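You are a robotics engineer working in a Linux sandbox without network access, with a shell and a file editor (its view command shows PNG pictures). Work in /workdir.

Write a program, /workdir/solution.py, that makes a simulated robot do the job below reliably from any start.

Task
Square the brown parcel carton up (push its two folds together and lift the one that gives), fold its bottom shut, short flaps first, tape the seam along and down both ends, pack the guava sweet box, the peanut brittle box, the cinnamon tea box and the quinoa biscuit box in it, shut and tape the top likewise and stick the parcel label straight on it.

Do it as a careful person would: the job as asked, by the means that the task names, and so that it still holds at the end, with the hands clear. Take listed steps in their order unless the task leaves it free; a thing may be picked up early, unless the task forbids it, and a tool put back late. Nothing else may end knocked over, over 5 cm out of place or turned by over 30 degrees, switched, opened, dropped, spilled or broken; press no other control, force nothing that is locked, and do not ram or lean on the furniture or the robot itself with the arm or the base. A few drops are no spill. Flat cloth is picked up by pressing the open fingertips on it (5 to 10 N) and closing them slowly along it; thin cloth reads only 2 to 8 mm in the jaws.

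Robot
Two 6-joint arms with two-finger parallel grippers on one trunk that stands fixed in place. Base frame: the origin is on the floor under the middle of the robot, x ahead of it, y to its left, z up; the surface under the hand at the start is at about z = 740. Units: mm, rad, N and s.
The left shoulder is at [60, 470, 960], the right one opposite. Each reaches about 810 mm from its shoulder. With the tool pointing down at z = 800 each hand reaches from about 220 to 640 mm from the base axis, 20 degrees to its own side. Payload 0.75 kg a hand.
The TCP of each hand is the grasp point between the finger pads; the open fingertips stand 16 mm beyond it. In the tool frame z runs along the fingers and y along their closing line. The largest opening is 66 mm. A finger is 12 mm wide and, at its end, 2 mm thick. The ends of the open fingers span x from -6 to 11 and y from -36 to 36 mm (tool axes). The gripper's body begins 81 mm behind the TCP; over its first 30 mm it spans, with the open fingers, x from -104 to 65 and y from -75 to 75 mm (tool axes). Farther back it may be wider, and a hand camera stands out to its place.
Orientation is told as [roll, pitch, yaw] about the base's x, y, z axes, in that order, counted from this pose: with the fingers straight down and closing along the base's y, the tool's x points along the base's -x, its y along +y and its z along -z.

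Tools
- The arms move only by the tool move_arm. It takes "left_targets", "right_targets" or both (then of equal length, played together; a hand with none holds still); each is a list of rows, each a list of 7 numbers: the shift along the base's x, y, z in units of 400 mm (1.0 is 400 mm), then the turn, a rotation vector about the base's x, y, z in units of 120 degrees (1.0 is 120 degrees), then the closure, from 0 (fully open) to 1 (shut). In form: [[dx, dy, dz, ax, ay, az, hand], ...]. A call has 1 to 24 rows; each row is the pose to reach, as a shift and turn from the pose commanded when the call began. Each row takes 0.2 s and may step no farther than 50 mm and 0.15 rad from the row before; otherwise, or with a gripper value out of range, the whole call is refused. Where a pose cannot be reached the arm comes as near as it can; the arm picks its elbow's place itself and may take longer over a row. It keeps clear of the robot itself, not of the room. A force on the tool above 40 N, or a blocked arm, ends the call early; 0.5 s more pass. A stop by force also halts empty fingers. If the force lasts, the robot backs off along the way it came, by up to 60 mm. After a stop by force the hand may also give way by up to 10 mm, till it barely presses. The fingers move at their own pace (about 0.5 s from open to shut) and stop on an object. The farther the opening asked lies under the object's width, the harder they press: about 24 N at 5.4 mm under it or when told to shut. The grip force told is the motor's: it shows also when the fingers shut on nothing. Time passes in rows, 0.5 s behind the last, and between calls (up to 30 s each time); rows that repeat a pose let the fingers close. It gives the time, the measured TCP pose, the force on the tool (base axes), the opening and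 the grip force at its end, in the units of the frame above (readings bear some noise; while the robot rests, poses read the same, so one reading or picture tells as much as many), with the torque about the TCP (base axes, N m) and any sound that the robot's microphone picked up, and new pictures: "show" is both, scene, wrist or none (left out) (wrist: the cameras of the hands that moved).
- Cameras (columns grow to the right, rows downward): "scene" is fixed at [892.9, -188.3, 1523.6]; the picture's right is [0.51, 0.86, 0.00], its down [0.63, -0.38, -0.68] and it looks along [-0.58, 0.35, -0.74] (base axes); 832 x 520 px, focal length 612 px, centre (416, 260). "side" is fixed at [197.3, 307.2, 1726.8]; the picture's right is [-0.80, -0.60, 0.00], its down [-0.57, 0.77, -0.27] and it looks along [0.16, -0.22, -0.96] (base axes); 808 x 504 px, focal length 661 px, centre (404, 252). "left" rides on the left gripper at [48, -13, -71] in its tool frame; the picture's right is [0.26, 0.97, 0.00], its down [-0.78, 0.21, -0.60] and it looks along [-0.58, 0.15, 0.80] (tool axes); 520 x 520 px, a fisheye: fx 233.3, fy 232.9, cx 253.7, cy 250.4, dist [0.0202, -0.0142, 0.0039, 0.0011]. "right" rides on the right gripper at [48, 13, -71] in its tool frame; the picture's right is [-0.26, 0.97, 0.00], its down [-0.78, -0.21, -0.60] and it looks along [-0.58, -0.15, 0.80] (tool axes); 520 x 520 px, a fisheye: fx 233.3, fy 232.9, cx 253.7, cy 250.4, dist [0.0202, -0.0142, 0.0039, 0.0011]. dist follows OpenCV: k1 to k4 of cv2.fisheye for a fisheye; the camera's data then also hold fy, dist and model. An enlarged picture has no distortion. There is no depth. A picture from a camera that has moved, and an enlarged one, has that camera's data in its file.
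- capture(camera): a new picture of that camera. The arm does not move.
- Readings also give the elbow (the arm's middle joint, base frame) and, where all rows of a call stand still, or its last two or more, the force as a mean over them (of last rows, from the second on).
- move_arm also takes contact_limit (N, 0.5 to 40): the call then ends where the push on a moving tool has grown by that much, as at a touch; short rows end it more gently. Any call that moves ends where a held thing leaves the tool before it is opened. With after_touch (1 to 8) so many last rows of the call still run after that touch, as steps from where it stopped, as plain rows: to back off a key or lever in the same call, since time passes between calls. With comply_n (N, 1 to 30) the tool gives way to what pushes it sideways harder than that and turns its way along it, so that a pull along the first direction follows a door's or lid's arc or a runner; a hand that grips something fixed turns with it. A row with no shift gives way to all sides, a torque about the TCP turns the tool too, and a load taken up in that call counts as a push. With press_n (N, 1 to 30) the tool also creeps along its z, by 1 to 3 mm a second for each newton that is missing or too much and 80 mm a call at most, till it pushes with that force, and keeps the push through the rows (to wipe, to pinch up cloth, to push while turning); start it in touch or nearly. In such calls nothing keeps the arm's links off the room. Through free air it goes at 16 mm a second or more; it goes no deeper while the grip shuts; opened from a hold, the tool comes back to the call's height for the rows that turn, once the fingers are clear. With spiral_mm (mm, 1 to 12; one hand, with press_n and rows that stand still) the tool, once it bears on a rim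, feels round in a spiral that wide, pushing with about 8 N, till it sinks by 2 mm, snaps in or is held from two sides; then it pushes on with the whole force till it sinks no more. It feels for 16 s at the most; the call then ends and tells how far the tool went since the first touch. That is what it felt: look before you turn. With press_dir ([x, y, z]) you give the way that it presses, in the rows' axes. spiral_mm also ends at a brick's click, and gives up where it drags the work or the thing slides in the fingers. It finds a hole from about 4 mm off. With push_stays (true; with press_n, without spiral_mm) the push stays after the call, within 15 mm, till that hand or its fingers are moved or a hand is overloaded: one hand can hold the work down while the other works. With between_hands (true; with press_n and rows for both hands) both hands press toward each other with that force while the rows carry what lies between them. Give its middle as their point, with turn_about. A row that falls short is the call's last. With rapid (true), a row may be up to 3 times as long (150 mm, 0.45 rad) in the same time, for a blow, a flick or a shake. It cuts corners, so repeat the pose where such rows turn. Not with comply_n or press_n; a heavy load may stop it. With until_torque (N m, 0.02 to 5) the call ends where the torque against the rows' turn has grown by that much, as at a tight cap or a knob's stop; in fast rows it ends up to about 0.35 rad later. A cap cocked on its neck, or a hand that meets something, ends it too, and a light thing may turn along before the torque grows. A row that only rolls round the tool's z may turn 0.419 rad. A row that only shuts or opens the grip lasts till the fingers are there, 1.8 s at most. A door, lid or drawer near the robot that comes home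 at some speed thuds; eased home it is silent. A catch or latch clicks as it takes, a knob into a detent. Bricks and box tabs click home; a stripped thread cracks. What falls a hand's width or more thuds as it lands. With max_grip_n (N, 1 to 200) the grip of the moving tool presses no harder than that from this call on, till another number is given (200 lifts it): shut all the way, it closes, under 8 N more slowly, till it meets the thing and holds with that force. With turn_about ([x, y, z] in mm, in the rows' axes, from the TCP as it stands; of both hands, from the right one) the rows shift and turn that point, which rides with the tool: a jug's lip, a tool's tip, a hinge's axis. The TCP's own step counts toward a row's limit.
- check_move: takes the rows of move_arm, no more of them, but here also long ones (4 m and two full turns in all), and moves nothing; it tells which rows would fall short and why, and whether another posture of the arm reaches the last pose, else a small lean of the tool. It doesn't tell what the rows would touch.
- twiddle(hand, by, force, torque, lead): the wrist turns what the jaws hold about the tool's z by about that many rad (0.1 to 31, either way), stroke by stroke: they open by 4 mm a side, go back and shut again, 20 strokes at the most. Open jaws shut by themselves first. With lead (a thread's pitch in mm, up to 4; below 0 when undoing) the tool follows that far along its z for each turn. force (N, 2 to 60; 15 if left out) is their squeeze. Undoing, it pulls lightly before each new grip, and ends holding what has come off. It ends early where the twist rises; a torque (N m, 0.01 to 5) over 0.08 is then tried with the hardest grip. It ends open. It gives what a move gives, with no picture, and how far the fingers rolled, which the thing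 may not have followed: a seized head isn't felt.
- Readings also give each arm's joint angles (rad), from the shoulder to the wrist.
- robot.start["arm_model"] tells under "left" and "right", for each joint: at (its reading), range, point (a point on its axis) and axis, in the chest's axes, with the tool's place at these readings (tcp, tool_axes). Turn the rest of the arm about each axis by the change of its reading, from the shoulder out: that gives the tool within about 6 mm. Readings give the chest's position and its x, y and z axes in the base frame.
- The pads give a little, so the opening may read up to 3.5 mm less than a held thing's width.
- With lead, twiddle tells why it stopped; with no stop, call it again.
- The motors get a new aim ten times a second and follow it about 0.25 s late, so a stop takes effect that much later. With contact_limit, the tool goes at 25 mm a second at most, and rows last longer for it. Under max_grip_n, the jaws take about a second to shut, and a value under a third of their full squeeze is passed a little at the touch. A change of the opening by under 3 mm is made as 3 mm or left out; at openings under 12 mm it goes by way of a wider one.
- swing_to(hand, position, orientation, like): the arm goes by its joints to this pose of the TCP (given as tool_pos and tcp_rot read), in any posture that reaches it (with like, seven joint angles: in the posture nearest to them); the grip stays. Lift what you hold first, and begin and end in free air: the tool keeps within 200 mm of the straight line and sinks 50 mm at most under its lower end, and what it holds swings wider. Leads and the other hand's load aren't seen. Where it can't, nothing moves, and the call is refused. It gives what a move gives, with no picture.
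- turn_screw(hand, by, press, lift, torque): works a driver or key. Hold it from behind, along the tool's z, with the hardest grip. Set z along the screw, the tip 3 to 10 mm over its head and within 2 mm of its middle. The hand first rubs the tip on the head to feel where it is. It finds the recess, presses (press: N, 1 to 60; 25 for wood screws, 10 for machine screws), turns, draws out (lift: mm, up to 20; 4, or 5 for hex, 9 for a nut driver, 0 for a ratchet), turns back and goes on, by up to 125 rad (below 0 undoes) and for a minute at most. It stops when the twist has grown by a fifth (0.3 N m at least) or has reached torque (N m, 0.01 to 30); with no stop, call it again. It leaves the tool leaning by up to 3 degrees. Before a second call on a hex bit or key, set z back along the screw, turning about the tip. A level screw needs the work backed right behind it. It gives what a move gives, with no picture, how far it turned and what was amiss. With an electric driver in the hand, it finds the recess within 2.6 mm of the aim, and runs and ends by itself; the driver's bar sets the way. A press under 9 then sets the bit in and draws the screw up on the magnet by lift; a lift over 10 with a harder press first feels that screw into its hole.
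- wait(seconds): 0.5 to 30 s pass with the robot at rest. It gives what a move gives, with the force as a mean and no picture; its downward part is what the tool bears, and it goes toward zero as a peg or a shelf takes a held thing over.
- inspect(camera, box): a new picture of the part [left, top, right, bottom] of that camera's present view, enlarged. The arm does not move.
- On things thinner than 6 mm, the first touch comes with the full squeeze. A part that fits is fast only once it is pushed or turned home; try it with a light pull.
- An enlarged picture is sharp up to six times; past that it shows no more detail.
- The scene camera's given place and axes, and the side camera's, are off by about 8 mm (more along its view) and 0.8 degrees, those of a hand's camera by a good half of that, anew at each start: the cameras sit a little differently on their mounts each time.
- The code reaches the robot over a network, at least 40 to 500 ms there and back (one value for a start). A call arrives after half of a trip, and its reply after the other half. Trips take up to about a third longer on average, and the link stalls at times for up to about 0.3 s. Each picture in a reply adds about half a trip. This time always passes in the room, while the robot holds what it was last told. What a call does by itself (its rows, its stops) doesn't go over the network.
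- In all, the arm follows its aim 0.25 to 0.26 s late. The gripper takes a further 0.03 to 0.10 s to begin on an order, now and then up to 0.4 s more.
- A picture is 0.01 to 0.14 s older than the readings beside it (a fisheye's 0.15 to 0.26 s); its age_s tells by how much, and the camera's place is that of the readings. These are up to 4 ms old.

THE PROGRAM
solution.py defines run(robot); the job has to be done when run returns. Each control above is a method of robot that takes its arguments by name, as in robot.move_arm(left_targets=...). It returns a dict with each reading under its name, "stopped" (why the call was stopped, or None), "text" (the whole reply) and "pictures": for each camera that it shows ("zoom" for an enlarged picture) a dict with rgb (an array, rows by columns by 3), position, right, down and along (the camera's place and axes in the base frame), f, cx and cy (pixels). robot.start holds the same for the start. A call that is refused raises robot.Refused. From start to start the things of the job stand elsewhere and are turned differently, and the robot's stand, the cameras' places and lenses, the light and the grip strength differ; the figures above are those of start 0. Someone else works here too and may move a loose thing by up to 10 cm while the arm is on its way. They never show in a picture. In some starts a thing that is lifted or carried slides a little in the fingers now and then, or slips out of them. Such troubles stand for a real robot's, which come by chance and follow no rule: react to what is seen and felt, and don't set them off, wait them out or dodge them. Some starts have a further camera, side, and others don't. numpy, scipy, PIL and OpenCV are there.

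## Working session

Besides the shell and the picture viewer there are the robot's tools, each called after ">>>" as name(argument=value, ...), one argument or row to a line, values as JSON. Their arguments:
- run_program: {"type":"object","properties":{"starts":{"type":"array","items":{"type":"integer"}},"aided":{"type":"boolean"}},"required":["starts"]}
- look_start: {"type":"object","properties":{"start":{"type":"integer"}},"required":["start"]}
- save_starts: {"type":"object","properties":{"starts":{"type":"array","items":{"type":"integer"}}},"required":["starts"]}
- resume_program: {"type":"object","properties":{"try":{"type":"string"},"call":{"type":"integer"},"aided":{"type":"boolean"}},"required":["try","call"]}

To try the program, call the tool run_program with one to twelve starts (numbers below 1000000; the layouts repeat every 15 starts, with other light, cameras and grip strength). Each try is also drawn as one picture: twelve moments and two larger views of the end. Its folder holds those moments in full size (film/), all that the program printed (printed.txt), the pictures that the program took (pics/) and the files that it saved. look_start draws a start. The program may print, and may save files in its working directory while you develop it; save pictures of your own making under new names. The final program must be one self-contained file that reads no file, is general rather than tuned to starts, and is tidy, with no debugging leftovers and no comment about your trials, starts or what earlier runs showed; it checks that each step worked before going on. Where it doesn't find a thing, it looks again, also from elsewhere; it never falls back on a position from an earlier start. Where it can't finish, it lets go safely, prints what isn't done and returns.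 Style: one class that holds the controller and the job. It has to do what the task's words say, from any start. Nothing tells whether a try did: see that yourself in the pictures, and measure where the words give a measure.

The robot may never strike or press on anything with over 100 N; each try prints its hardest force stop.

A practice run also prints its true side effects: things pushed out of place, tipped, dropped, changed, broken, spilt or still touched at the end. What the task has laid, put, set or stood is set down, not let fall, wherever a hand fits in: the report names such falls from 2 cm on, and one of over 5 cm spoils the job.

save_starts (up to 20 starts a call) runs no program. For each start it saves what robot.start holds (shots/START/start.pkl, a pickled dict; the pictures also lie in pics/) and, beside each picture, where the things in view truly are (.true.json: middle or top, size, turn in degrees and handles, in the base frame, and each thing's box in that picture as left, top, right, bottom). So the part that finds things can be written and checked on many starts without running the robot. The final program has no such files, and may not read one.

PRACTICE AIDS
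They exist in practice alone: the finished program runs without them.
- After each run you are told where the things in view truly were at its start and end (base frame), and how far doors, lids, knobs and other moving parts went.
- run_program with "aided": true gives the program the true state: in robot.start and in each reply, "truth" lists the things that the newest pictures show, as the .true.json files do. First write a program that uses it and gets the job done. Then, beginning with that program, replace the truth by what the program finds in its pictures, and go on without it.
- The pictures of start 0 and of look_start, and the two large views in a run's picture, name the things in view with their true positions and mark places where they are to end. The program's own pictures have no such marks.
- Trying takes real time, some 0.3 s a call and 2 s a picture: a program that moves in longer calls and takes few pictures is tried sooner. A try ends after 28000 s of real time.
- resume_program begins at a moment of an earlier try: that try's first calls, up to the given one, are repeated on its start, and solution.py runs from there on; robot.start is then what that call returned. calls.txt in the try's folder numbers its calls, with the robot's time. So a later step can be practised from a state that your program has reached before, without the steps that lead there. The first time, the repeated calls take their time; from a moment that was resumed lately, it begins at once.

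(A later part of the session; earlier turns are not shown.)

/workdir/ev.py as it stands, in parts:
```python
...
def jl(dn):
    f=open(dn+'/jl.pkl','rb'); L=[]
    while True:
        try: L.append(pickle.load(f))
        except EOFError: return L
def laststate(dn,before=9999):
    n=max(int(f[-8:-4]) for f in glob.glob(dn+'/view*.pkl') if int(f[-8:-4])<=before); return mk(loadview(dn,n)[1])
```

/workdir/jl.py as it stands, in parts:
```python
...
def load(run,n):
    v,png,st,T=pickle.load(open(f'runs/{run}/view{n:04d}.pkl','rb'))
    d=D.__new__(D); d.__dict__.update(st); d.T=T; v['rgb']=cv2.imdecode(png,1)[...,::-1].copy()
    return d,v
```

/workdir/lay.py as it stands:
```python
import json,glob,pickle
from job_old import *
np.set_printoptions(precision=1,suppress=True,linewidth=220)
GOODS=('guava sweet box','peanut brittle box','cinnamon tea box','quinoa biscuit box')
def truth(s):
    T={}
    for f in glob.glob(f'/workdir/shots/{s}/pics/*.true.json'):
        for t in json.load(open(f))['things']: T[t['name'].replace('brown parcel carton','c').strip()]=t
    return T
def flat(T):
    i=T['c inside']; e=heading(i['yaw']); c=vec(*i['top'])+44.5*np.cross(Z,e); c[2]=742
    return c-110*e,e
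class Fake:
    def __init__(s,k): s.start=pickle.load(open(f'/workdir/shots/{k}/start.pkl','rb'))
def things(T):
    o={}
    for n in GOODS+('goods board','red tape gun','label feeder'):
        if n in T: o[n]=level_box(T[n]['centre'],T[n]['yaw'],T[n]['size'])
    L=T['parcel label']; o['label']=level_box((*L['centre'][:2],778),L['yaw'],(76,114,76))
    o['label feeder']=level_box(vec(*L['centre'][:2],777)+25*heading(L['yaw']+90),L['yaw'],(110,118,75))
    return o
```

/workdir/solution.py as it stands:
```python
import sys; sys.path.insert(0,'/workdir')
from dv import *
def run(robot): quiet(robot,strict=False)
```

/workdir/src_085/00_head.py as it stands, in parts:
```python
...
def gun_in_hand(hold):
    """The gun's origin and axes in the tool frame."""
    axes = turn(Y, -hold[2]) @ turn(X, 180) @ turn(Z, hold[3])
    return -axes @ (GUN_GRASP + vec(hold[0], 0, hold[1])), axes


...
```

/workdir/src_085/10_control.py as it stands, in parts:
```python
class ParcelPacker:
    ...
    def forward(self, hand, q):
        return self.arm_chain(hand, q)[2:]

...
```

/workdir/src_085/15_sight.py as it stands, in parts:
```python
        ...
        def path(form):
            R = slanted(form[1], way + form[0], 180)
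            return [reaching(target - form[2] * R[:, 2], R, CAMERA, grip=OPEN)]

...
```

```bash
cd /workdir && cat src/50_pack.py; cat dv.py
```

```text
    # ------------------------------------------------------------------ packing

    @staticmethod
    def by_box(box, form, up=0.0, aside=0 * Z, grip=None):
        """The waypoint at which a hand holds a box: form is its lean, the end it faces and its shift from the middle."""
        lean, end, shift = form
        along, top = end * box.axes[:, 0], box.axes[:, 2]
        R = tool_axes(along * np.tan(np.radians(lean)) - top, x=along)
        return reaching(box.centre - shift * along + (box.half[2] - 20) * top + up * Z + aside, R, FINGERTIP * Z, grip=grip)

    def ground(self, place):
        return BOARD * (distance_to(self.things["board"], placed(place, Z)) < 0)

    def box_at(self, name, spot=None):
        """A box as it has been seen, or lying flat at a spot."""
        place, (raised, on_end) = (self.places[name], self.lies[name]) if spot is None else (spot, LIES[0])
        half = vec(*GOODS[name]) / 2
        return Box(placed(place, (self.ground(place) + raised + half[0 if on_end else 2]) * Z),
                   turn(Z, place[2]) @ turn(Y, 90 * on_end), half)

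    def taking(self, name, form, spot=None):
        """The waypoints that come down on a box."""
        box = self.box_at(name, spot)
        return [self.by_box(box, form, 60, grip=OPEN), self.by_box(box, form)]

    def box_room(self, hand, name, form, spot=None):
        return self.room(hand, self.taking(name, form, spot), (name, *HANDS), OPEN, True, -4)

    def see_box(self, name):
        """Finds a box. If it has moved, a look from another side tells how it lies."""
        def shape(lie):
            return goods_shape(name, self.ground(self.places[name]) + lie[0], lie[1])

        before, hand = self.places[name], "left" if self.places[name][1] > 20 else "right"
        self.make_way(HANDS[hand == "left"])
        self.locate(name, hands=[hand])
        place, target = self.places[name], self.things[name][0].centre
        if np.abs(place - before).max() > 8:
            view = self.look(hand)
            self.watch(hand, target, 230, bearing(target - self.shoulder(hand)) + 45 * side_of(hand))
            views = [view, self.look(hand)]
            found = [(*self.seek(name, views, [shape(lie)], 70, shape(lie)), lie) for lie in LIES]
            place, _, _, self.lies[name] = max(found, key=lambda one: one[2] - 0.06 * any(one[3]))
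        self.note(name, place, shape(self.lies[name]))

    def slot(self, name, form):
        """A box's place in its quarter of the carton, and the waypoints that lower it there, tilted clear of the flaps."""
        far, left = list(product((1, -1), (1, -1)))[list(GOODS).index(name)]
        place, half = self.places["carton"], vec(*GOODS[name]) / 2
        M = turn(Z, place[2]) @ turn(Y, -24 * far)
        foot = placed(place, vec(22 * far, 60 * left, CARTON_FLOOR))
        box = Box(foot + M @ vec(far * half[1], 0, half[2]), M @ turn(Z, 90 * left), half)
        return vec(*(foot + far * half[1] * heading(place[2]))[:2], place[2] + 90), [
            self.by_box(box, (form[0], 1, form[2]), up, turn(Z, place[2]) @ vec(x * far, y * left, 0))
            for up, x, y in ((205, -13, -12), (140, -13, -12), (110, 3, -12), (75, 3, -12), (45, 0, 0), (10, 0, 0), (-1, 0, 0))]

    def carry(self, hand, name, form, goal, steps):
        """Takes a box and sets it down at a place, along some waypoints."""
        self.travel(hand, self.taking(name, form))
        self.note(name, self.confirm(name, [hand]), self.shapes[name])
        box, grasp = self.box_at(name), self.taking(name, form)
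        self.move(**{hand: grasp}, pace=12, dwell=2, contact_limit=20)
        self.grasp(hand, name, GOODS[name][2] - 5, GOODS[name][1] + 5, grasp, max_grip_n=8 + abs(form[2]) / 6)
        width = self.width(hand)
        del self.things[name]
        ends = [box.centre + end * (box.half[0] - 20) * box.axes[:, 0] for end in (1, -1)]
        self.load[hand] = np.c_[(ends - grasp[1].p) @ grasp[1].R, (32, 32)]
        self.move(**{hand: self.by_box(box, form, 60)}, pace=15)
        self.travel(hand, steps)
        self.move(**{hand: steps[1:-1]}, pace=12, dwell=1)
        inside = distance_to(self.things["carton"], placed(goal, 50 * Z)) < 0
        if inside and self.lag(hand)[2] > 9:
            raise Trouble(f"the {name} has come down on something")
        self.move(**{hand: steps[-1]}, pace=4, dwell=2)
        self.release(hand, 1 - (width + 8) / 66)
        self.note(name, goal, goods_shape(name, CARTON_FLOOR * inside))
        self.lies[name] = LIES[0]
        self.move(**{hand: [Step(steps[-1].p + 30 * Z), Step(grip=max(OPEN, 1 - (width + 16) / 66)), steps[0]]}, pace=15)

    def over_carton(self, name):
        return distance_to(self.things["carton"], placed(self.places[name], 50 * Z)) < 20

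    def shows_inside(self, name):
        """Tells whether a box lies in the carton. If its colour doesn't show at its place there, it is looked for."""
        view = self.look("left")

        def tone(faces):
            rgb = view["rgb"][(self.silhouette(view, faces) > 0) & self.unhidden(view)[1]] + 5.0
            return np.median(rgb / rgb.sum(1, keepdims=True), 0) if len(rgb) else np.full(3, np.nan)

        top, card = placed(self.places[name], self.shapes[name][-1:]), placed(self.places["carton"], self.shapes["carton"][:6])
        self.contrast = np.linalg.norm(tone(top) - tone(card))
        if not self.contrast > 0.04:
            with suppress(Trouble):
                self.locate(name, hands=["left"])
        return self.over_carton(name)

    def pack(self, name):
        """Brings a box a step nearer to its place in the carton. Tells whether it is there."""
        if self.over_carton(name) and self.shows_inside(name):
            self.packed.append(self.things.pop(name))
            return True
        self.locate("carton")
        if not self.centred(PACKING, "left"):
            return False
        self.see_box(name)
        room, form = max((self.box_room("left", name, form), form) for form in PACKING_FORMS)
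        if room < 5 or self.lies[name][1]:
            self.hand_over(name)
            return False
        self.make_way("right")
        self.carry("left", name, form, *self.slot(name, form))
        return False

    def hand_over(self, name):
        """Either hand lays a box flat where the left one can take it to the carton."""
        spots = [vec(*spot) for spot in product((385, 410), (90, 70, 110, 50), (100, 70, 130))]
        spots = [(max(self.box_room("left", name, form, spot) for form in PACKING_FORMS), spot)
                 for spot in spots if self.free_space(name, spot, goods_shape(name, 0.0)) > 8]
        best, leans = (-4.0, None), (45, -45, 35, -35) if self.lies[name][1] else (0, 15, -15, 28, -28)
        for hand, shift, lean, end in product(HANDS[::-1], (0, 14, -14, 22, -22), leans, (1, -1)):
            here = min(self.box_room(hand, name, (lean, end, shift)), 8 - abs(shift) / 4)
            for (fits, spot), other in product(spots, (1, -1)):
                if min(here, fits) > best[0]:
                    score = min(here, fits, self.box_room(hand, name, (lean, other, shift), spot))
                    best = max(best, (score, (hand, (lean, end, shift), spot, (lean, other, shift))), key=first)
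        if best[1] is None:
            self.note(name, self.places[name] + 180 * Z, self.shapes[name])
            raise Trouble(f"neither hand can take the {name}")
        hand, form, spot, last = best[1]
        self.make_way(HANDS[hand == "left"])
        self.carry(hand, name, form, spot, [self.by_box(self.box_at(name, spot), last, up) for up in (60, 12, -1)])

    # ------------------------------------------------------------------ label

    @staticmethod
    def label_pinch(form, pitch):
        """The tool's orientation in the label's frame: form is the hand, its skew (degrees) and its upper finger."""
        return turn(Y, pitch) @ tool_axes(heading(form[1]), y=form[2] * Z)

    def label_taking(self, form):
        place = self.places["label"]
        R, spot = turn(Z, place[2]) @ self.label_pinch(form, 15), placed(place, vec(-43, 0, LABEL_HEIGHT))
        return ([reaching(spot - back * R[:, 2] + up * Z, R, grip=0.55) for back, up in ((50, 10), (25, 0), (0, 0))]
                + [reaching(spot - back * heading(place[2]) + up * Z, R) for back, up in ((10, 3), (40, 15), (45, 110))])

    def label_laying(self, form):
        way = side_of(form[0])
        return [self.touch(vec(LABEL_SPOT, way * y, z), turn(Z, 90 * way) @ self.label_pinch(form, pitch))
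                for y, z, pitch in ((-27, 90, 15), (-27, 50, 15), (-35, 32, 20), (-40, 17, 26), (-43, 11, 28),
                                    (-85, 10, 28), (-130, 60, 28))]

    def take_label(self):
        """Draws the label off its feeder; with the right hand if it has room, since the left one pins better."""
        def room(form):
            return min(20, self.ease(form[0], self.label_taking(form) + self.label_laying(form))[0],
                       self.room(form[0], self.label_taking(form), ("label", *HANDS), 0.55)
                       ) - 0.3 * abs(form[1]) + 7 * side_of(form[0])

        if self.holding:
            return True
        self.locate("carton")
        self.make_way("left")
        self.locate("label", hands=["right"])
        self.label_form = form = max(product(HANDS, range(-30, 31, 5), (1, -1)), key=room)
        hand, steps = form[0], self.label_taking(form)
        self.make_way(HANDS[hand == "left"])
        self.travel(hand, steps + self.label_laying(form))
        self.confirm("label", [hand])
        self.move(**{hand: steps[1:3]}, pace=8, dwell=2)
        self.grasp(hand, "label", -1.0, 4.0)
        self.load[hand] = np.array([[*(self.label_pinch(form, 15).T @ vec(x, y, -0.5 * x)), 25]
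                                    for x, y in product((35, 80), (-20, 20))])
        for step, pace in zip(steps[3:], (2, 5, 15)):
            self.move(**{hand: step}, pace=pace)
        self.forget(hand)
        view, edges = self.look(hand), np.array([sheet(vec(-50, y, LABEL_HEIGHT), 50 * X, 8 * Y) for y in (-35, 27)])
        white = self.evidence(view, COLOURS["label"])[self.silhouette(view, placed(self.places["label"], edges)) > 0]
        self.contrast = np.sum(white > 0) / (len(white) + 1)
        if self.contrast > 0.7:
            self.release(hand, 0.55)
        return bool(self.holding)

    def lay_label(self):
        """One hand lays the label on the top, and lets go while the other pins it there."""
        hand, steps = self.label_form[0], self.label_laying(self.label_form)
        other = HANDS[hand == "left"]
        self.travel(hand, steps)
        self.move(**{hand: steps[1]}, pace=12)
        self.holding.pop(hand, None)
        self.move(**{hand: steps[2:5]}, pace=3, dwell=2)
        self.load[hand] = np.zeros((0, 4))
        pin = self.pressing(other, vec(LABEL_SPOT, 35 * side_of(hand), 0))
        self.travel(other, pin)
        self.move(**{other: pin[1:]}, pace=6, dwell=2)
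        self.release(hand, 0.8)
        self.move(**{hand: steps[5]}, pace=3)
        self.move(**{hand: steps[6]}, pace=15)
        self.move(**{other: [pin[1], pin[0]]}, pace=15)
        return True

    def press_label(self):
        """Presses the label down all over. Tells whether it lies straight on the top."""
        self.locate("carton")
        self.make_way("right")
        for x, y in product((23, -23), (45, 0, -45)):
            press = self.pressing("left", vec(LABEL_SPOT + x, y * np.sign(x), 0), 30)
            self.travel("left", press)
            self.move(press[1:], pace=6, dwell=2)
            self.move([press[1], press[0]], pace=15)
        self.locate("carton")
        spot = vec(*placed(self.places["carton"], LABEL_SPOT * X)[:2], self.places["carton"][2] + 90)
        self.watch("left", placed(spot, self.rim * Z), 230, leans=(10, 25))
        view = self.look("left")
        place, _, sharpness = self.refine([view], [self.evidence(view, COLOURS["label"])], [label_shape(self.rim + 1)], spot)
        self.contrast = sharpness, place - spot
        return sharpness > 0.45 and abs(place[2] - spot[2]) < 10

    def pressing(self, hand, spot, above=50.0):
        """The waypoints with which the shut fingertips press on a spot of the top."""
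        def path(form):
            return [self.touch(spot + up * Z, slanted(*form), -force * Z, SHUT) for up, force in ((above, 0), (12, 0), (2, 7))]

        forms = product((15, 35, 52, 56, 60, 64), [side_of(hand) * way for way in (90, 75, 60)], (180, 0, 90, 270))
        return self.choose(hand, path, forms, 8.0, grip=SHUT)
"""dev wrapper: logging, checkpoints, truth"""
import sys,time,pickle,os,glob,copy,traceback
sys.path.insert(0,'/workdir')
from job import *
np.set_printoptions(precision=1,suppress=True,linewidth=220)
DRY=bool(os.environ.get('DRY'))
NOCK=('robot','t0','T','strict')
def true_place(T,name):
    if name=='gun':
        g=T.get('red tape gun'); return g and vec(*(g['centre']+turn(Z,g['yaw'])@vec(-86.5,-17,0))[:2],g['yaw'])
    if name=='label':
        g=T.get('parcel label'); return g and vec(*g['centre'][:2],g['yaw']+90)
    if name in GOODS:
        g=T.get(name); return g and vec(*g['centre'][:2],g['yaw'])
    th=next((T[k]['now'] if 'back' not in k else 180-T[k]['now'] for k in('c left wall','c right wall','c back wall') if k in T),90); t=np.radians(th)
    s=vec(-np.cos(t),np.sin(t),0); o=vec(np.sin(t),np.cos(t),0)
    mid={'front':-75*s-2*Y,'back':75*s+2*Y,'left':110*X+2*o,'right':-110*X-2*o}; m=[];w=[]
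    for k,p in mid.items():
        n='c' if k=='front' else f'c {k} wall'
        if n in T: m.append(p); w.append(T[n]['centre'])
        for e,sg in(('top',1),('bottom',-1)):
            n=f'c {k} {e} flap'
            if n in T: m.append(p+sg*Z*(50.5 if k in('front','back') else 47)); w.append(T[n]['pivot'])
    if len(m)<3: return None
    m=np.array(m); w=np.array(w,float); R=Rotation.align_vectors(w-w.mean(0),m-m.mean(0))[0].as_matrix()
    return vec(*(w.mean(0)-R@m.mean(0))[:2],bearing(R[:,0])-90)
def angles(T):
    g=lambda k:('%.0f'%T[k]['now'] if k in T else '?')
    return f"wall {g('c left wall')}/{g('c right wall')} "+' '.join(e[0]+':'+','.join(g(f'c {w} {e} flap') for w in('left','right','front','back')) for e in('bottom','top'))
class D(ParcelPacker):
    strict=True; probe=True
    def __init__(s,robot,ck=None):
        s.t0=time.time(); s.T={}; s.ncall=0; s.stage=0; super().__init__(robot)
        if ck:
            f=ck if ck.endswith(('.ck','.pkl')) else None
            for g in ([] if f else glob.glob(f'/workdir/runs/*/{ck}*.ck')):
                r=pickle.load(open(g,'rb'))['reading']
                if np.abs(vec(*r['left_tool_pos'],*r['right_tool_pos'])-vec(*robot.start['left_tool_pos'],*robot.start['right_tool_pos'])).max()<.6 and abs(r['clock']-robot.start['clock'])<1.5: f=g
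            print('resume',f); st=pickle.load(open(f,'rb')); s.__dict__.update(st[2] if f.endswith('pkl') else st); s.reading=robot.start; s.upset=False
    def say(s,*a): print(f'{s.ncall:4d}',*a)
    def call(s,name,**a):
        r=super().call(name,**a); s.ncall+=1
        if name!='capture': s.T={}
        for t in r.get('truth') or []: s.T[t['name'].replace('brown parcel carton','c').strip()]=t
        if r.get('stopped'): s.say('!!',r['stopped'])
        heard=[l for l in r.get('text','').split('\n') if 'heard' in l]
        if name=='move_arm':
            with open('moves.txt','a') as f:
                fr=sys._getframe(1)
                while fr.f_code.co_name in('play','play_all','move','call'): fr=fr.f_back
                print(s.ncall,fr.f_code.co_name,fr.f_lineno,*heard,end=' ',file=f)
            s.pending=[h for h in HANDS if h+'_targets' in a]
        return r
    def play(s,rows,options):
        try:
            n=super().play(rows,options)
            if s.probe and 'left' in rows and s.has('left','gun') and np.linalg.norm(s.push['left'][:2])>5 and s.push['left'][1]<0: s.pending2=1
            return n
        finally:
            with open('jl.pkl','ab') as f:
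                for h in rows: pickle.dump((s.ncall,h,s.aim[h],s.slack[h],s.push[h],s.trim[h],s.joints(h),len(s.load[h]),sys._getframe(3).f_code.co_name,np.array([r[0] for r in rows[h]])),f)
            with open('moves.txt','a') as f:
                M=turn(Z,-s.places['carton'][2]) if 'carton' in s.places else np.eye(3); o=placed(s.places.get('carton',(0,0,0)),s.rim*Z)
                for h in rows:
                    p,R=s.pose(h); print('|',h[0],M@(p+R@TIP-o),'lag',M@s.lag(h),'F',M@vec(*s.reading[h+'_wrist_force']),'w',s.width(h),end=' ',file=f)
                print(file=f)
            if s.__dict__.pop('pending2',0): s.peek('wall'); s.say('   ',*(vec(*s.T[k].get('pivot',s.T[k]['centre'])) for k in s.T if 'flap' in k and ('front' in k or 'back' in k)),s.gun_error())
    def look(s,hand):
        v=super().look(hand); v['n']=s.ncall
        ok,png=cv2.imencode('.png',v['rgb'][...,::-1])
        pickle.dump(({k:x for k,x in v.items() if k!='rgb'},png,s.state(),dict(s.T)),open(f'view{s.ncall:04d}.pkl','wb')); return v
    def peek(s,tag,save=False):
        r=s.call('capture',camera='scene'); t=true_place(s.T,'carton'); o=''
        if t is not None:
            M=turn(Z,-t[2])
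            for h in HANDS: p,R=s.pose(h); o+=f' {h[0]} {M@(p+R@TIP-placed(t,s.rim*Z))}'
        s.say(tag,t,angles(s.T),o)
        if save: cv2.imwrite(f'{tag}.png',r['pictures']['scene']['rgb'][...,::-1])
    def state(s): return {k:v for k,v in s.__dict__.items() if k not in NOCK}|{'reading':{k:v for k,v in s.reading.items() if k not in('pictures','truth')}}
    def seek(s,*a):
        r=super().seek(*a); s.quality=r[2]
        if sys._getframe(1).f_code.co_name!='find': s.say('    seek',a[0][:6],r[0],r[1],'%.2f'%r[2])
        return r
    def find(s,name,views,shapes,radius=130.0):
        pickle.dump((name,[v['n'] for v in views],shapes,radius,s.state(),dict(s.T),sys._getframe(1).f_code.co_name),open(f'find{s.ncall:04d}{name[:2]}.pkl','wb'))
        old=s.places[name]; i=super().find(name,views,shapes,radius); t=true_place(s.T,name); e=''
        if t is not None: e=s.places[name]-t; e[2]=wrap(e[2],180)
        s.say(' ',sys._getframe(1).f_code.co_name[:4],name[:6],i,s.places[name],'moved',s.places[name]-old,'err',e,'q%.0f'%(100*s.quality),angles(s.T) if name=='carton' and s.T else '')
        return i
    def slide(s,g): s.say('  slide',s.places['carton'],g); super().slide(g)
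    def push_folds(s,a,k): s.say('  folds',s.places['carton'],a,k,'rooms %.0f %.0f'%sys._getframe(1).f_locals['rooms']); super().push_folds(a,k)
    def see_gun(s):
        try: super().see_gun()
        finally: s.say('  hold',s.hold,'%.0f'%s.quality,s.gun_error())
    def tape_shows(s,view,end):
        r=super().tape_shows(view,end); s.say('  tape',r.all(),*np.round(100*s.bands).astype(int)); return r
    def shows_inside(s,name):
        r=super().shows_inside(name); t=true_place(s.T,name); s.say('  inside',name[:6],r,'%.2f'%s.contrast,None if t is None else s.places[name]-t); return r
    def take_label(s):
        s.contrast=None; r=super().take_label(); s.say('  label',s.label_form,r,s.contrast); return r
    def press_label(s):
        r=super().press_label(); t=true_place(s.T,'label'); c=true_place(s.T,'carton')
        s.say('  pressed',r,s.contrast,None if t is None or c is None else (turn(Z,-c[2])@(t-c)*vec(1,1,0)+wrap(t[2]-c[2]-90,180)*Z)); return r
    def gun_error(s):
        g=s.T.get('red tape gun')
        if not g: return '?'
        p,R=s.pose('left'); o,a=gun_in_hand(s.hold); c,h=((R@a).T@(vec(*t)-p-R@o)-m for t,m in((g['centre'],vec(86.5,17,29)),(g['handles'][0],vec(0,0,29))))
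        return f'handle {h} centre {c}'
    def mishap(s):
        s.say('TROUBLE',sys.exc_info()[1],[(f.name,f.lineno) for f in traceback.extract_tb(sys.exc_info()[2])][1:4])
        if s.strict and not any(k in str(sys.exc_info()[1]) for k in('moved','not give')): raise StopIteration
    def go(s,last=99):
        steps=s.steps(); what='end'
        try:
            while s.stage<min(len(steps),last):
                what,step,tries=steps[s.stage]; s.say(f'== {s.stage} {what} t={s.reading["clock"]:.0f}/{time.time()-s.t0:.0f}')
                if not DRY: pickle.dump(s.state(),open(f's{s.stage:02d}_{s.ncall}.ck','wb'))
                try: s.until(step,tries)
                except Trouble as e:
                    if step!=s.gun_back: raise
                    s.say('FAILED (goes on)',what,e)
                s.stage+=1
            if not DRY: pickle.dump(s.state(),open(f's{s.stage:02d}_{s.ncall}.ck','wb'))
        except (Trouble,StopIteration) as e: s.say('FAILED',what,e)
        if not s.strict or s.stage==len(steps): s.finish()
        s.say('END stage',s.stage,f't={s.reading["clock"]:.0f}')
def quiet(robot,ck=None,last=99,strict=True,cls=None):
    """runs with the log in log.txt and only its gist printed"""
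    import contextlib
    with open('log.txt','w',buffering=1) as f, contextlib.redirect_stdout(f):
        try: d=(cls or D)(robot,ck); d.strict=strict; d.go(last)
        except Exception: traceback.print_exc(file=f)
    L=open('log.txt').read().split('\n'); print('\n'.join(l[:200] for l in L if any(k in l for k in('TROUBLE','FAILED','END','Error','!!'))))
```

```bash
cd /workdir && python build.py; cp job.py solution.py && cat ed.py build.py dryall.sh && cat t62.py
```

```text
def sub(f,*pairs):
    f='/workdir/src/'+f if '/' not in f else f
    s=open(f).read()
    for a,b in zip(pairs[::2],pairs[1::2]):
        assert s.count(a)==1,(f,a,s.count(a))
        s=s.replace(a,b)
    open(f,'w').write(s)
import glob,sys
s=''.join(open(f).read() for f in sorted(glob.glob('/workdir/src/*.py')))
open('/workdir/job.py','w').write(s)
cd /workdir; python3 build.py && OMP_NUM_THREADS=1 python3 dry.py "$@" > /tmp/dry.txt; awk '/^---/{s=$3} /TROUBLE/{print s,$0} /END/{e=e" "s":"$4} END{print e}' /tmp/dry.txt | cut -c1-220
awk '/^---/{s=$3} /near/{k=$4" "$5" "$6" "$7" "$8; if(last[k]!=s){n[k]=n[k]" "s}; last[k]=s; if(!(k in m)||$3<m[k])m[k]=$3} END{for(k in n)print k,"min",m[k],"in",n[k]}' /tmp/dry.txt | sort
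from ev import *
dn='runs/085_start65'
d=mk(pickle.load(open(glob.glob(dn+'/s22*.ck')[0],'rb')))
steps=d.label_laying(d.label_form)
rows=d.plan({'right':d.route('right',steps[0],(),steps[1:])},30.,.11)['right']
for q,*_ in rows: print(np.round(np.degrees(q)),d.forward('right',q)[0],'%.0f'%min(d.clearances('right',q).values()))
print('left',np.degrees(d.aim['left']),d.aimed('left')[0])
L=jl(dn); print([ (r[0],r[1],np.round(np.degrees(r[2]))) for r in L if r[0] in(696,698)])
```

>>> run_program(
  starts=[66],
)

```text
start 66: the program ran to its end; ended at 1659 s after 714 calls; force stops 0; side effects: none; picture: runs/086_start66/film.png
truly, at the start (base frame, mm): guava sweet box middle [309.0, -248.0, 768.0], turned 11.0 degrees; brown parcel carton inside top [329.0, 295.0, 818.0], turned -59.0 degrees; peanut brittle box middle [419.0, -227.0, 766.0], turned 11.0 degrees; cinnamon tea box middle [293.0, -163.0, 769.0], turned 11.0 degrees; quinoa biscuit box middle [403.0, -142.0, 767.0], turned 11.0 degrees; parcel label middle [529.0, -78.0, 815.0], turned -90.0 degrees; brown parcel carton front top flap middle [443.0, 365.0, 742.0], turned to 0.0 degrees (shut 90.0, open 0.0); brown parcel carton left top flap middle [421.0, 393.0, 748.0], turned to 0.0 degrees (shut 90.0, open 0.0); brown parcel carton left wall middle [349.0, 349.0, 748.0], turned to 2.0 degrees (shut 90.0, open 0.0); brown parcel carton back top flap middle [521.0, 237.0, 751.0], turned to 0.0 degrees (shut 90.0, open 0.0); brown parcel carton back wall middle [445.0, 191.0, 751.0], turned to 178.0 degrees (shut 90.0, open 0.0); brown parcel carton left bottom flap middle [276.0, 305.0, 748.0], turned to 0.0 degrees (shut 90.0, open 0.0); brown parcel carton front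 bottom flap middle [291.0, 272.0, 742.0], turned to 0.0 degrees (shut 90.0, open 0.0); brown parcel carton back bottom flap middle [369.0, 144.0, 751.0], turned to 0.0 degrees (shut 90.0, open 0.0); brown parcel carton right bottom flap middle [391.0, 116.0, 744.0], turned to -0.0 degrees (shut 90.0, open 0.0); goods board middle [356.0, -195.0, 744.0], turned 11.0 degrees
truly, at the end (base frame, mm): brown parcel carton middle [484.0, 245.0, 792.0], turned -106.0 degrees; guava sweet box middle [466.0, 308.0, 766.0], turned 71.0 degrees; brown parcel carton inside top [410.0, 266.0, 748.0], turned -106.0 degrees; peanut brittle box middle [433.0, 197.0, 765.0], turned -100.0 degrees; cinnamon tea box middle [387.0, 332.0, 767.0], turned 76.0 degrees; quinoa biscuit box middle [353.0, 220.0, 765.0], turned -108.0 degrees; parcel label middle [376.0, 275.0, 845.0], turned -15.0 degrees; brown parcel carton back top flap middle [371.0, 270.0, 843.0], turned to 90.3 degrees (shut 90.0, open 0.0); brown parcel carton left top flap middle [431.0, 333.0, 839.0], turned to 90.0 degrees (shut 90.0, open 0.0); brown parcel carton front top flap middle [447.0, 255.0, 843.0], turned to 90.2 degrees (shut 90.0, open 0.0); brown parcel carton back wall middle [335.0, 281.0, 792.0], turned to 92.5 degrees (shut 90.0, open 0.0); brown parcel carton left wall middle [440.0, 371.0, 792.0], turned to 87.5 degrees (shut 90.0, open 0.0); brown parcel carton right top flap middle [388.0, 192.0, 839.0], turned to 90.0 degrees (shut 90.0, open 0.0); brown parcel carton left bottom flap middle [431.0, 333.0, 745.0], turned to 89.7 degrees (shut 90.0, open 0.0); brown parcel carton back bottom flap middle [371.0, 270.0, 742.0], turned to 90.0 degrees (shut 90.0, open 0.0); brown parcel carton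 right wall middle [379.0, 155.0, 792.0], turned to 87.5 degrees (shut 90.0, open 0.0)
truly, parts that move: brown parcel carton front top flap turns from 90 (shut) to 0 (open) degrees: 0 at the start, -3.2 to 90.3 on the way, 90.2 at the end; brown parcel carton left top flap turns from 90 (shut) to 0 (open) degrees: 0 at the start, -0.6 to 132.4 on the way, 90 at the end; brown parcel carton left wall turns from 90 (shut) to 0 (open) degrees: 2 at the start, 2 to 135 on the way, 87.5 at the end; brown parcel carton back top flap turns from 90 (shut) to 0 (open) degrees: 0 at the start, -1.4 to 90.3 on the way, 90.3 at the end; brown parcel carton back wall turns from 90 (shut) to 0 (open) degrees: 178 at the start, 45 to 178 on the way, 92.5 at the end; brown parcel carton left bottom flap turns from 90 (shut) to 0 (open) degrees: 0 at the start, 0 to 143.7 on the way, 89.7 at the end; brown parcel carton front bottom flap turns from 90 (shut) to 0 (open) degrees: 0 at the start, 0 to 90.3 on the way, 90 at the end; brown parcel carton back bottom flap turns from 90 (shut) to 0 (open) degrees: 0 at the start, -3.3 to 90.3 on the way, 90 at the end
```

```bash
cd /workdir && ls runs/086_start66 && cat runs/086_start66/printed.txt | head -20
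```

```text
calls.txt
film
film.png
pics
printed.txt
solution.py
```

View /workdir/runs/086_start66/film.png

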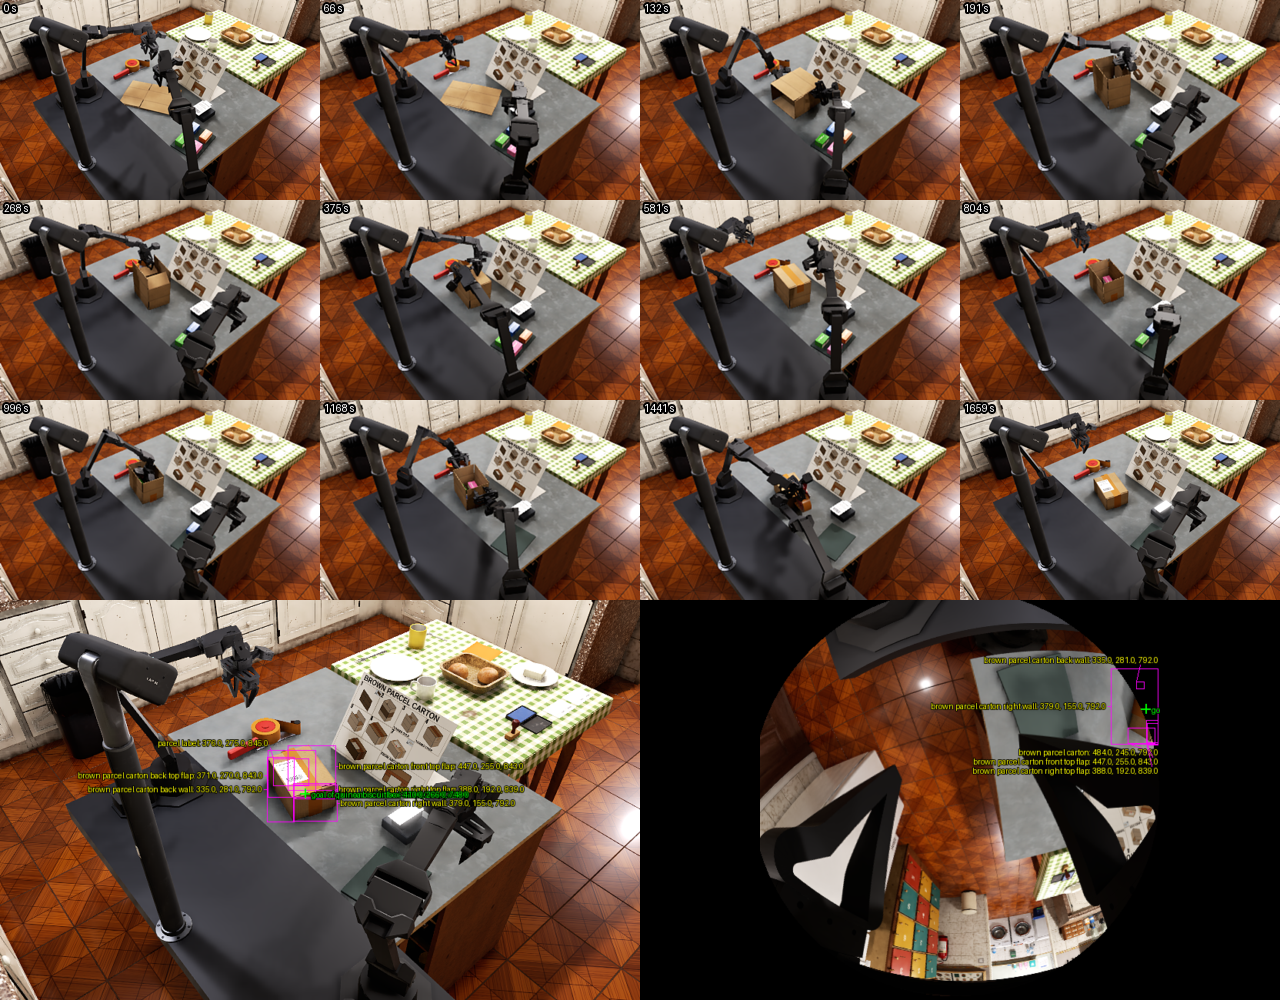

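```bash
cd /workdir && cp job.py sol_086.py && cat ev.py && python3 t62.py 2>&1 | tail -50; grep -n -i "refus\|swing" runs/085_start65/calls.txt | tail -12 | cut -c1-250
```

```text
"""offline re-evaluation of recorded finds"""
from dv import *
import lay
def loadview(dirn,n):
    v,png,st,T=pickle.load(open(f'{dirn}/view{n:04d}.pkl','rb')); v['rgb']=cv2.imdecode(png,1)[...,::-1].copy(); return v,st,T
def mk(st):
    st={k:v for k,v in st.items() if k!="share"}
    d=ParcelPacker(lay.Fake(0)); d.__dict__.update({k:v for k,v in st.items()}); return d
def loadfind(f):
    name,ns,shapes,radius,st,T,who=pickle.load(open(f,'rb')); d=mk(st)
    return d,name,[d.place(loadview(os.path.dirname(f),n)[0]) for n in ns],shapes,radius,T,who
def overlay(d,views,faces,out,maps=None,truth=None):
    ims=[]
    for i,v in enumerate(views):
        im=v['rgb'][...,::-1].copy()
        for F,c in((truth,(255,0,0)),(faces,(0,255,0))):
            if F is not None: cv2.drawContours(im,cv2.findContours(d.silhouette(v,F),cv2.RETR_LIST,cv2.CHAIN_APPROX_NONE)[0],-1,c,1)
        ims.append(im)
        if maps: ims.append(cv2.cvtColor((127+127*maps[i]).astype(np.uint8),cv2.COLOR_GRAY2BGR))
    cv2.imwrite(out,np.hstack(ims))
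def jl(dn):
    f=open(dn+'/jl.pkl','rb'); L=[]
    while True:
        try: L.append(pickle.load(f))
        except EOFError: return L
def laststate(dn,before=9999):
    n=max(int(f[-8:-4]) for f in glob.glob(dn+'/view*.pkl') if int(f[-8:-4])<=before); return mk(loadview(dn,n)[1])
[ 62.  34.  95.  66. -41.  43.] [452.2   1.4 937.7] 55
[ 62.  34.  92.  65. -36.  42.] [447.3  25.9 947.4] 64
[ 63.  34.  89.  63. -31.  41.] [440.9  49.1 957.9] 60
[ 63.  34.  86.  62. -27.  40.] [433.2  71.  969.2] 63
[ 63.  35.  83.  60. -22.  38.] [424.4  91.3 981.1] 71
[ 63.  35.  80.  59. -17.  37.] [414.5 110.  993.4] 83
[ 64.  35.  77.  57. -13.  36.] [ 403.7  126.9 1005.9] 96
[ 64.  35.  77.  57. -13.  36.] [ 403.7  126.9 1005.9] 96
[64. 39. 72. 63. -9. 29.] [401.4 145.6 989.2] 76
[64. 43. 67. 69. -4. 22.] [397.1 164.2 974.1] 60
[64. 47. 62. 75. -0. 15.] [391.2 182.3 961.1] 46
[64. 51. 57. 81.  4.  8.] [384.  199.6 950.3] 36
[64. 55. 52. 87.  8.  1.] [375.9 215.7 942. ] 29
[64. 56. 50. 89. 10. -2.] [372.5 221.8 939.4] 28
[64. 57. 49. 91. 11. -3.] [370.3 225.3 938. ] 27
[64. 58. 48. 92. 11. -5.] [368.9 227.6 937.1] 27
left [ 17.3 -21.1 103.5   0.   97.6  17.3] [ 300.  400. 1100.]
[(696, 'right', array([ 62.,  33.,  98.,  68., -45.,  44.])), (698, 'right', array([ 64.,  35.,  77.,  57., -13.,  36.]))]
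89:89 258.2 s swing_to
114:114 331.7 s swing_to
274:274 727.6 s swing_to
303:303 814.4 s swing_to
323:323 861.5 s swing_to
336:336 896.6 s swing_to
554:554 1472.6 s swing_to
638:638 1672.7 s swing_to
667:667 1757.4 s swing_to
689:689 1805.2 s swing_to
703:703 1841.1 s swing_to
705:705 1844.5 s swing_to
```

```bash
cd /workdir && grep -l "gun has slipped" runs/*/log.txt | tr '\n' ' '; echo; for d in $(grep -l "gun has slipped" runs/*/log.txt); do echo "== $d"; awk '/gun has slipped/{print substr($0,1,150); f=1; next} f&&/ carton /{print substr($0,1,120); f=0}' $d; done | head -70; cat sol_gundrop.py t53.py
```

```text
runs/075_start16/log.txt runs/075_start22/log.txt runs/077_start31/log.txt runs/077_start33/log.txt runs/077_start35/log.txt runs/077_start40/log.txt runs/079_start37/log.txt runs/080_start37/log.txt runs/083_start47/log.txt runs/085_start55/log.txt runs/085_start64/log.txt 
== runs/075_start16/log.txt
 435 TROUBLE the gun has slipped from the left hand [('tape', 1339), ('put_back', 1589), ('travel', 655)]
 448   loca carton 0 [420.  262.  -11.5] moved [0.2 1.  0.5] err [-0.5  1.6  0.1] q74 s98 wall 88/88 b:90,90,90,90 t:?,-
 497 TROUBLE the gun has slipped from the left hand [('tape', 1339), ('put_back', 1589), ('travel', 655)]
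 508   loca carton 0 [411.  184.  -27.2] moved [ -9.  -78.  -15.8] err [0.4 2.2 0.8] q69 s97 wall 88/88 b:90,90,90,90 t:
== runs/075_start22/log.txt
 686 TROUBLE the gun has slipped from the left hand [('tape', 1339), ('put_back', 1589), ('travel', 655)]
 695   loca carton 0 [413.2 260.5 -12.9] moved [ 2.5 -0.2 -0.8] err [ 0.1 -0.5 -0.1] q64 s97 wall 88/88 b:?,90,90,90 t:9
== runs/077_start31/log.txt
 224 TROUBLE the gun has slipped from the left hand [('tape', 1400), ('take_gun', 1365), ('move', 490)]
 230   loca carton 1 [418.  265.   -9.4] moved [-1.  -2.   0.4] err [-1.4  0.2 -0.7] q63 s96 wall 88/88 b:88,88,48,53 t:
== runs/077_start33/log.txt
 680 TROUBLE the gun has slipped from the left hand [('tape', 1405), ('put_back', 1692), ('travel', 684)]
 692   loca carton 0 [411.  264.5 -14.6] moved [1.8 2.  0.2] err [ 2.   1.  -0.1] q76 s98 wall 88/88 b:90,?,?,90 t:90,90
== runs/077_start35/log.txt
 734 TROUBLE the gun has slipped from the left hand [('tape', 1400), ('take_gun', 1365), ('move', 490)]
 740   loca carton 1 [416.2 257.2 -12.8] moved [ 0.  -1.5  0.2] err [-0.2  0.3 -0.1] q68 s95 wall 89/89 b:?,?,?,90 t:88,
== runs/077_start40/log.txt
 827 TROUBLE the gun has slipped from the left hand [('tape', 1405), ('put_back', 1692), ('travel', 684)]
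 840   loca carton 0 [417.2 261.  -11. ] moved [ 0.2  0.5 -0.2] err [ 1.3 -0.  -0.6] q77 s98 wall 90/90 b:90,?,?,90 t:90
== runs/079_start37/log.txt
 348 TROUBLE the gun has slipped from the left hand [('trial', 25), ('put_back', 1769), ('travel', 14)]
 355    truth ([253.0, 426.0, 760.0], [337.0, 471.0, 767.0], 39.0, 175) tcp [ 252.   458.9 1078.6] w 66.1 carton [408.2 
== runs/080_start37/log.txt
 348 TROUBLE the gun has slipped from the left hand [('trial', 25), ('put_back', 1771), ('travel', 14)]
 359    truth ([377.0, 264.0, 772.0], [399.0, 355.0, 789.0], 77.0, 90) tcp [ 300.5  323.7 1080. ] w 66.1 carton [379.5  
== runs/083_start47/log.txt
 703 TROUBLE the gun has slipped from the left hand [('tape', 1473), ('take_gun', 1424), ('turn_gun_over', 1414)]
 709   loca carton 1 [410. 241. -10.] moved [ -2.8 -17.    3.4] err [-1.   1.2  0.3] q69 s97 wall 88/88 b:?,90,?,90 t:88
== runs/085_start55/log.txt
 619 TROUBLE the gun has slipped from the left hand [('tape', 1493), ('put_back', 1811), ('travel', 703)]
 626   loca carton 0 [407.2 233.  -12.6] moved [ -6.2 -26.2   1.1] err [-0.5 -0.5 -0.1] q73 wall 88/88 b:90,?,?,? t:90,9
== runs/085_start64/log.txt
 660 TROUBLE the gun has slipped from the left hand [('tape', 1490), ('travel', 703), ('play_all', 498)]
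 666   loca carton 0 [410.2 262.  -13.6] moved [-0.2  0.8  0.1] err [0.  0.9 0.2] q74 wall 89/89 b:90,?,?,90 t:90,90,90,
import sys; sys.path.insert(0,'/workdir')
from dv import *
class E(D):
    drop=None
    def gun(s,tag):
        s.call('capture',camera='scene'); g=s.T.get('red tape gun')
        if not g: s.call('capture',camera='left'); g=s.T.get('red tape gun')
        s.say(tag,g and (g['handles'][0],g['centre'],g['yaw'],g['tilt']),'tcp',s.pose('left')[0],'w',s.width('left'),'carton',true_place(s.T,'carton'))
    def travel(s,hand,steps,skip=()):
        if s.drop is not None and s.has('left','gun'):
            s.drop-=1
            if s.drop<0:
                rows=s.plan({hand:s.route(hand,steps[0],skip,steps[1:])},30.,.11)[hand]; n=max(1,int(len(rows)*(s.drop+1))); s.drop=None
                s.play_all({hand:rows[:n]},{}); s.gun('before drop'); s.move(Step(grip=.2),dwell=4); s.move(Step(grip=SHUT),dwell=4); raise Trouble('not dropped')
        super().travel(hand,steps,skip)
    def gun_is_over(s):
        r=super().gun_is_over(); s.say('  over',r,s.places['gun']); s.gun('   truth'); return r
    def move(s,*a,**k):
        if 0 and s.has('left','gun') and len(s.holding['left'].origin)>2:
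            path=a[0] if a else k.pop('left')
            for st in ([path] if isinstance(path,Step) else path): super().move(st,**k); s.gun('   wp')
        else: super().move(*a,**k)
    def trial(s):
        if s.drop is None: return True
        s.take_gun(); s.travel('left',[s.roll(200,70,30),s.roll(124,-48,85)]); s.put_back('left')
    def go(s,last):
        for d in (1.1,1.3,.5,.8,1.5,.95):
            s.say('== drop',d); s.drop=d; s.until(s.trial,2); s.until(s.gun_back,3)
def run(robot):
    quiet(robot,'/workdir/runs/077_start37/s08_329.ck',strict=False,cls=E)
from ev import *
ims=[]
for a in sys.argv[1:]:
    k,n=a.split(':'); dn=f'runs/{k}' if '_' in k else f'runs/077_start{k}'
    v,st,T=loadview(dn,int(n)); im=v['rgb'][...,::-1].copy(); cv2.putText(im,a,(5,20),0,.6,(0,255,255),2); ims.append(im)
    print(a,{k[:6]:(np.round(t['centre']).tolist(),t.get('yaw')) for k,t in T.items() if 'box' in k})
while len(ims)%3 and len(ims)>3: ims.append(ims[0]*0)
cv2.imwrite('v/m.png',np.vstack([np.hstack(ims[i:i+3]) for i in range(0,len(ims),3)]))
```

```bash
cd /workdir && cat > t63.py <<'E'
from ev import *
for dn in sorted(glob.glob('runs/085_*')):
    d=laststate(dn,300); L=jl(dn); o,a=gun_in_hand(GUN_HOLD); load=np.c_[o+GUN_BALLS[:,:3]@a.T,GUN_BALLS[:,3]]
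    seg=[];last=-9
    for n,h,aim,slack,push,trim,q,nl,fn,rows in L:
        if h=='left' and nl==7 and fn in('travel',):
            if n-last>3: seg.append([])
            seg[-1]+=list(rows); last=n
    out=[]
    for s in seg:
        P=[d.forward('left',q) for q in s]
        low=[((p+load[:,:3]@R.T)[:,2]-load[:,3]).min()-TABLE for p,R in P]
        out.append('n%d z%d low%d'%(len(s),max(p[2] for p,R in P)-TABLE,max(low)))
    print(dn[-2:],d.gun_home and d.gun_home[0],out)
E
python3 t63.py
```

```text
54 [414.8 527.2  -4.5] []
55 [478.5 564.   19. ] []
56 [368.5 603.8 -13.2] []
57 [436.  558.5  13. ] []
58 [439.2 522.5  11.5] []
59 [388.8 548.2   4.6] []
60 [363.8 577.   -1. ] []
61 [393.  603.8   8.1] []
62 [360.8 558.    0.2] []
63 [483.5 558.8  13.5] []
64 [413.2 595.8   3.4] []
65 [355.8 637.    5.1] []
```

```bash
cd /workdir && sed -i "s/if h=='left' and nl==7 and fn in('travel',):/if h=='left' and nl==7 and fn in('tape','put_back') and len(rows)>3 and abs(push[2]-3.5)<.01 and not push[1]:/" t63.py && python3 t63.py; python3 - <<'E'
import sys; sys.path.insert(0,'/workdir')
from ev import *
L=jl('/workdir/runs/085_start55'); print([(r[0],r[8],len(r[9])) for r in L if r[1]=='left' and r[7]==7][:8])
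E
```

```text
54 [414.8 527.2  -4.5] ['n45 z234 low142', 'n34 z239 low128', 'n40 z234 low166', 'n42 z439 low248']
55 [478.5 564.   19. ] ['n45 z317 low177', 'n67 z410 low221', 'n45 z266 low125']
56 [368.5 603.8 -13.2] ['n45 z405 low340', 'n45 z405 low340', 'n45 z405 low340', 'n33 z240 low161']
57 [436.  558.5  13. ] ['n47 z309 low172', 'n50 z344 low167', 'n46 z300 low153', 'n47 z343 low154']
58 [439.2 522.5  11.5] ['n44 z352 low139', 'n51 z401 low210', 'n49 z417 low200', 'n43 z332 low185', 'n56 z292 low141', 'n52 z403 low212']
59 [388.8 548.2   4.6] ['n43 z242 low184', 'n46 z290 low105', 'n52 z254 low209', 'n36 z227 low146']
60 [363.8 577.   -1. ] ['n34 z252 low110', 'n32 z230 low130', 'n50 z405 low340', 'n31 z241 low167']
61 [393.  603.8   8.1] ['n41 z267 low163', 'n54 z408 low218', 'n35 z346 low245', 'n47 z278 low213']
62 [360.8 558.    0.2] ['n38 z234 low145', 'n35 z236 low110', 'n42 z314 low259', 'n67 z405 low340', 'n35 z234 low75', 'n67 z405 low340']
63 [483.5 558.8  13.5] ['n45 z261 low179', 'n56 z387 low197', 'n51 z309 low217', 'n48 z349 low160']
64 [413.2 595.8   3.4] ['n39 z317 low267', 'n39 z240 low172', 'n40 z234 low82', 'n41 z242 low174', 'n6 z116 low51']
65 [355.8 637.    5.1] ['n35 z234 low102', 'n33 z229 low120', 'n35 z234 low103', 'n33 z231 low122']
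[(202, 'take_gun', 8), (203, 'tape', 15), (204, 'tape', 15), (205, 'tape', 15), (211, 'tape_left', 9), (213, 'tape_left', 9), (215, 'tape_left', 15), (217, 'tape_left', 12)]
```

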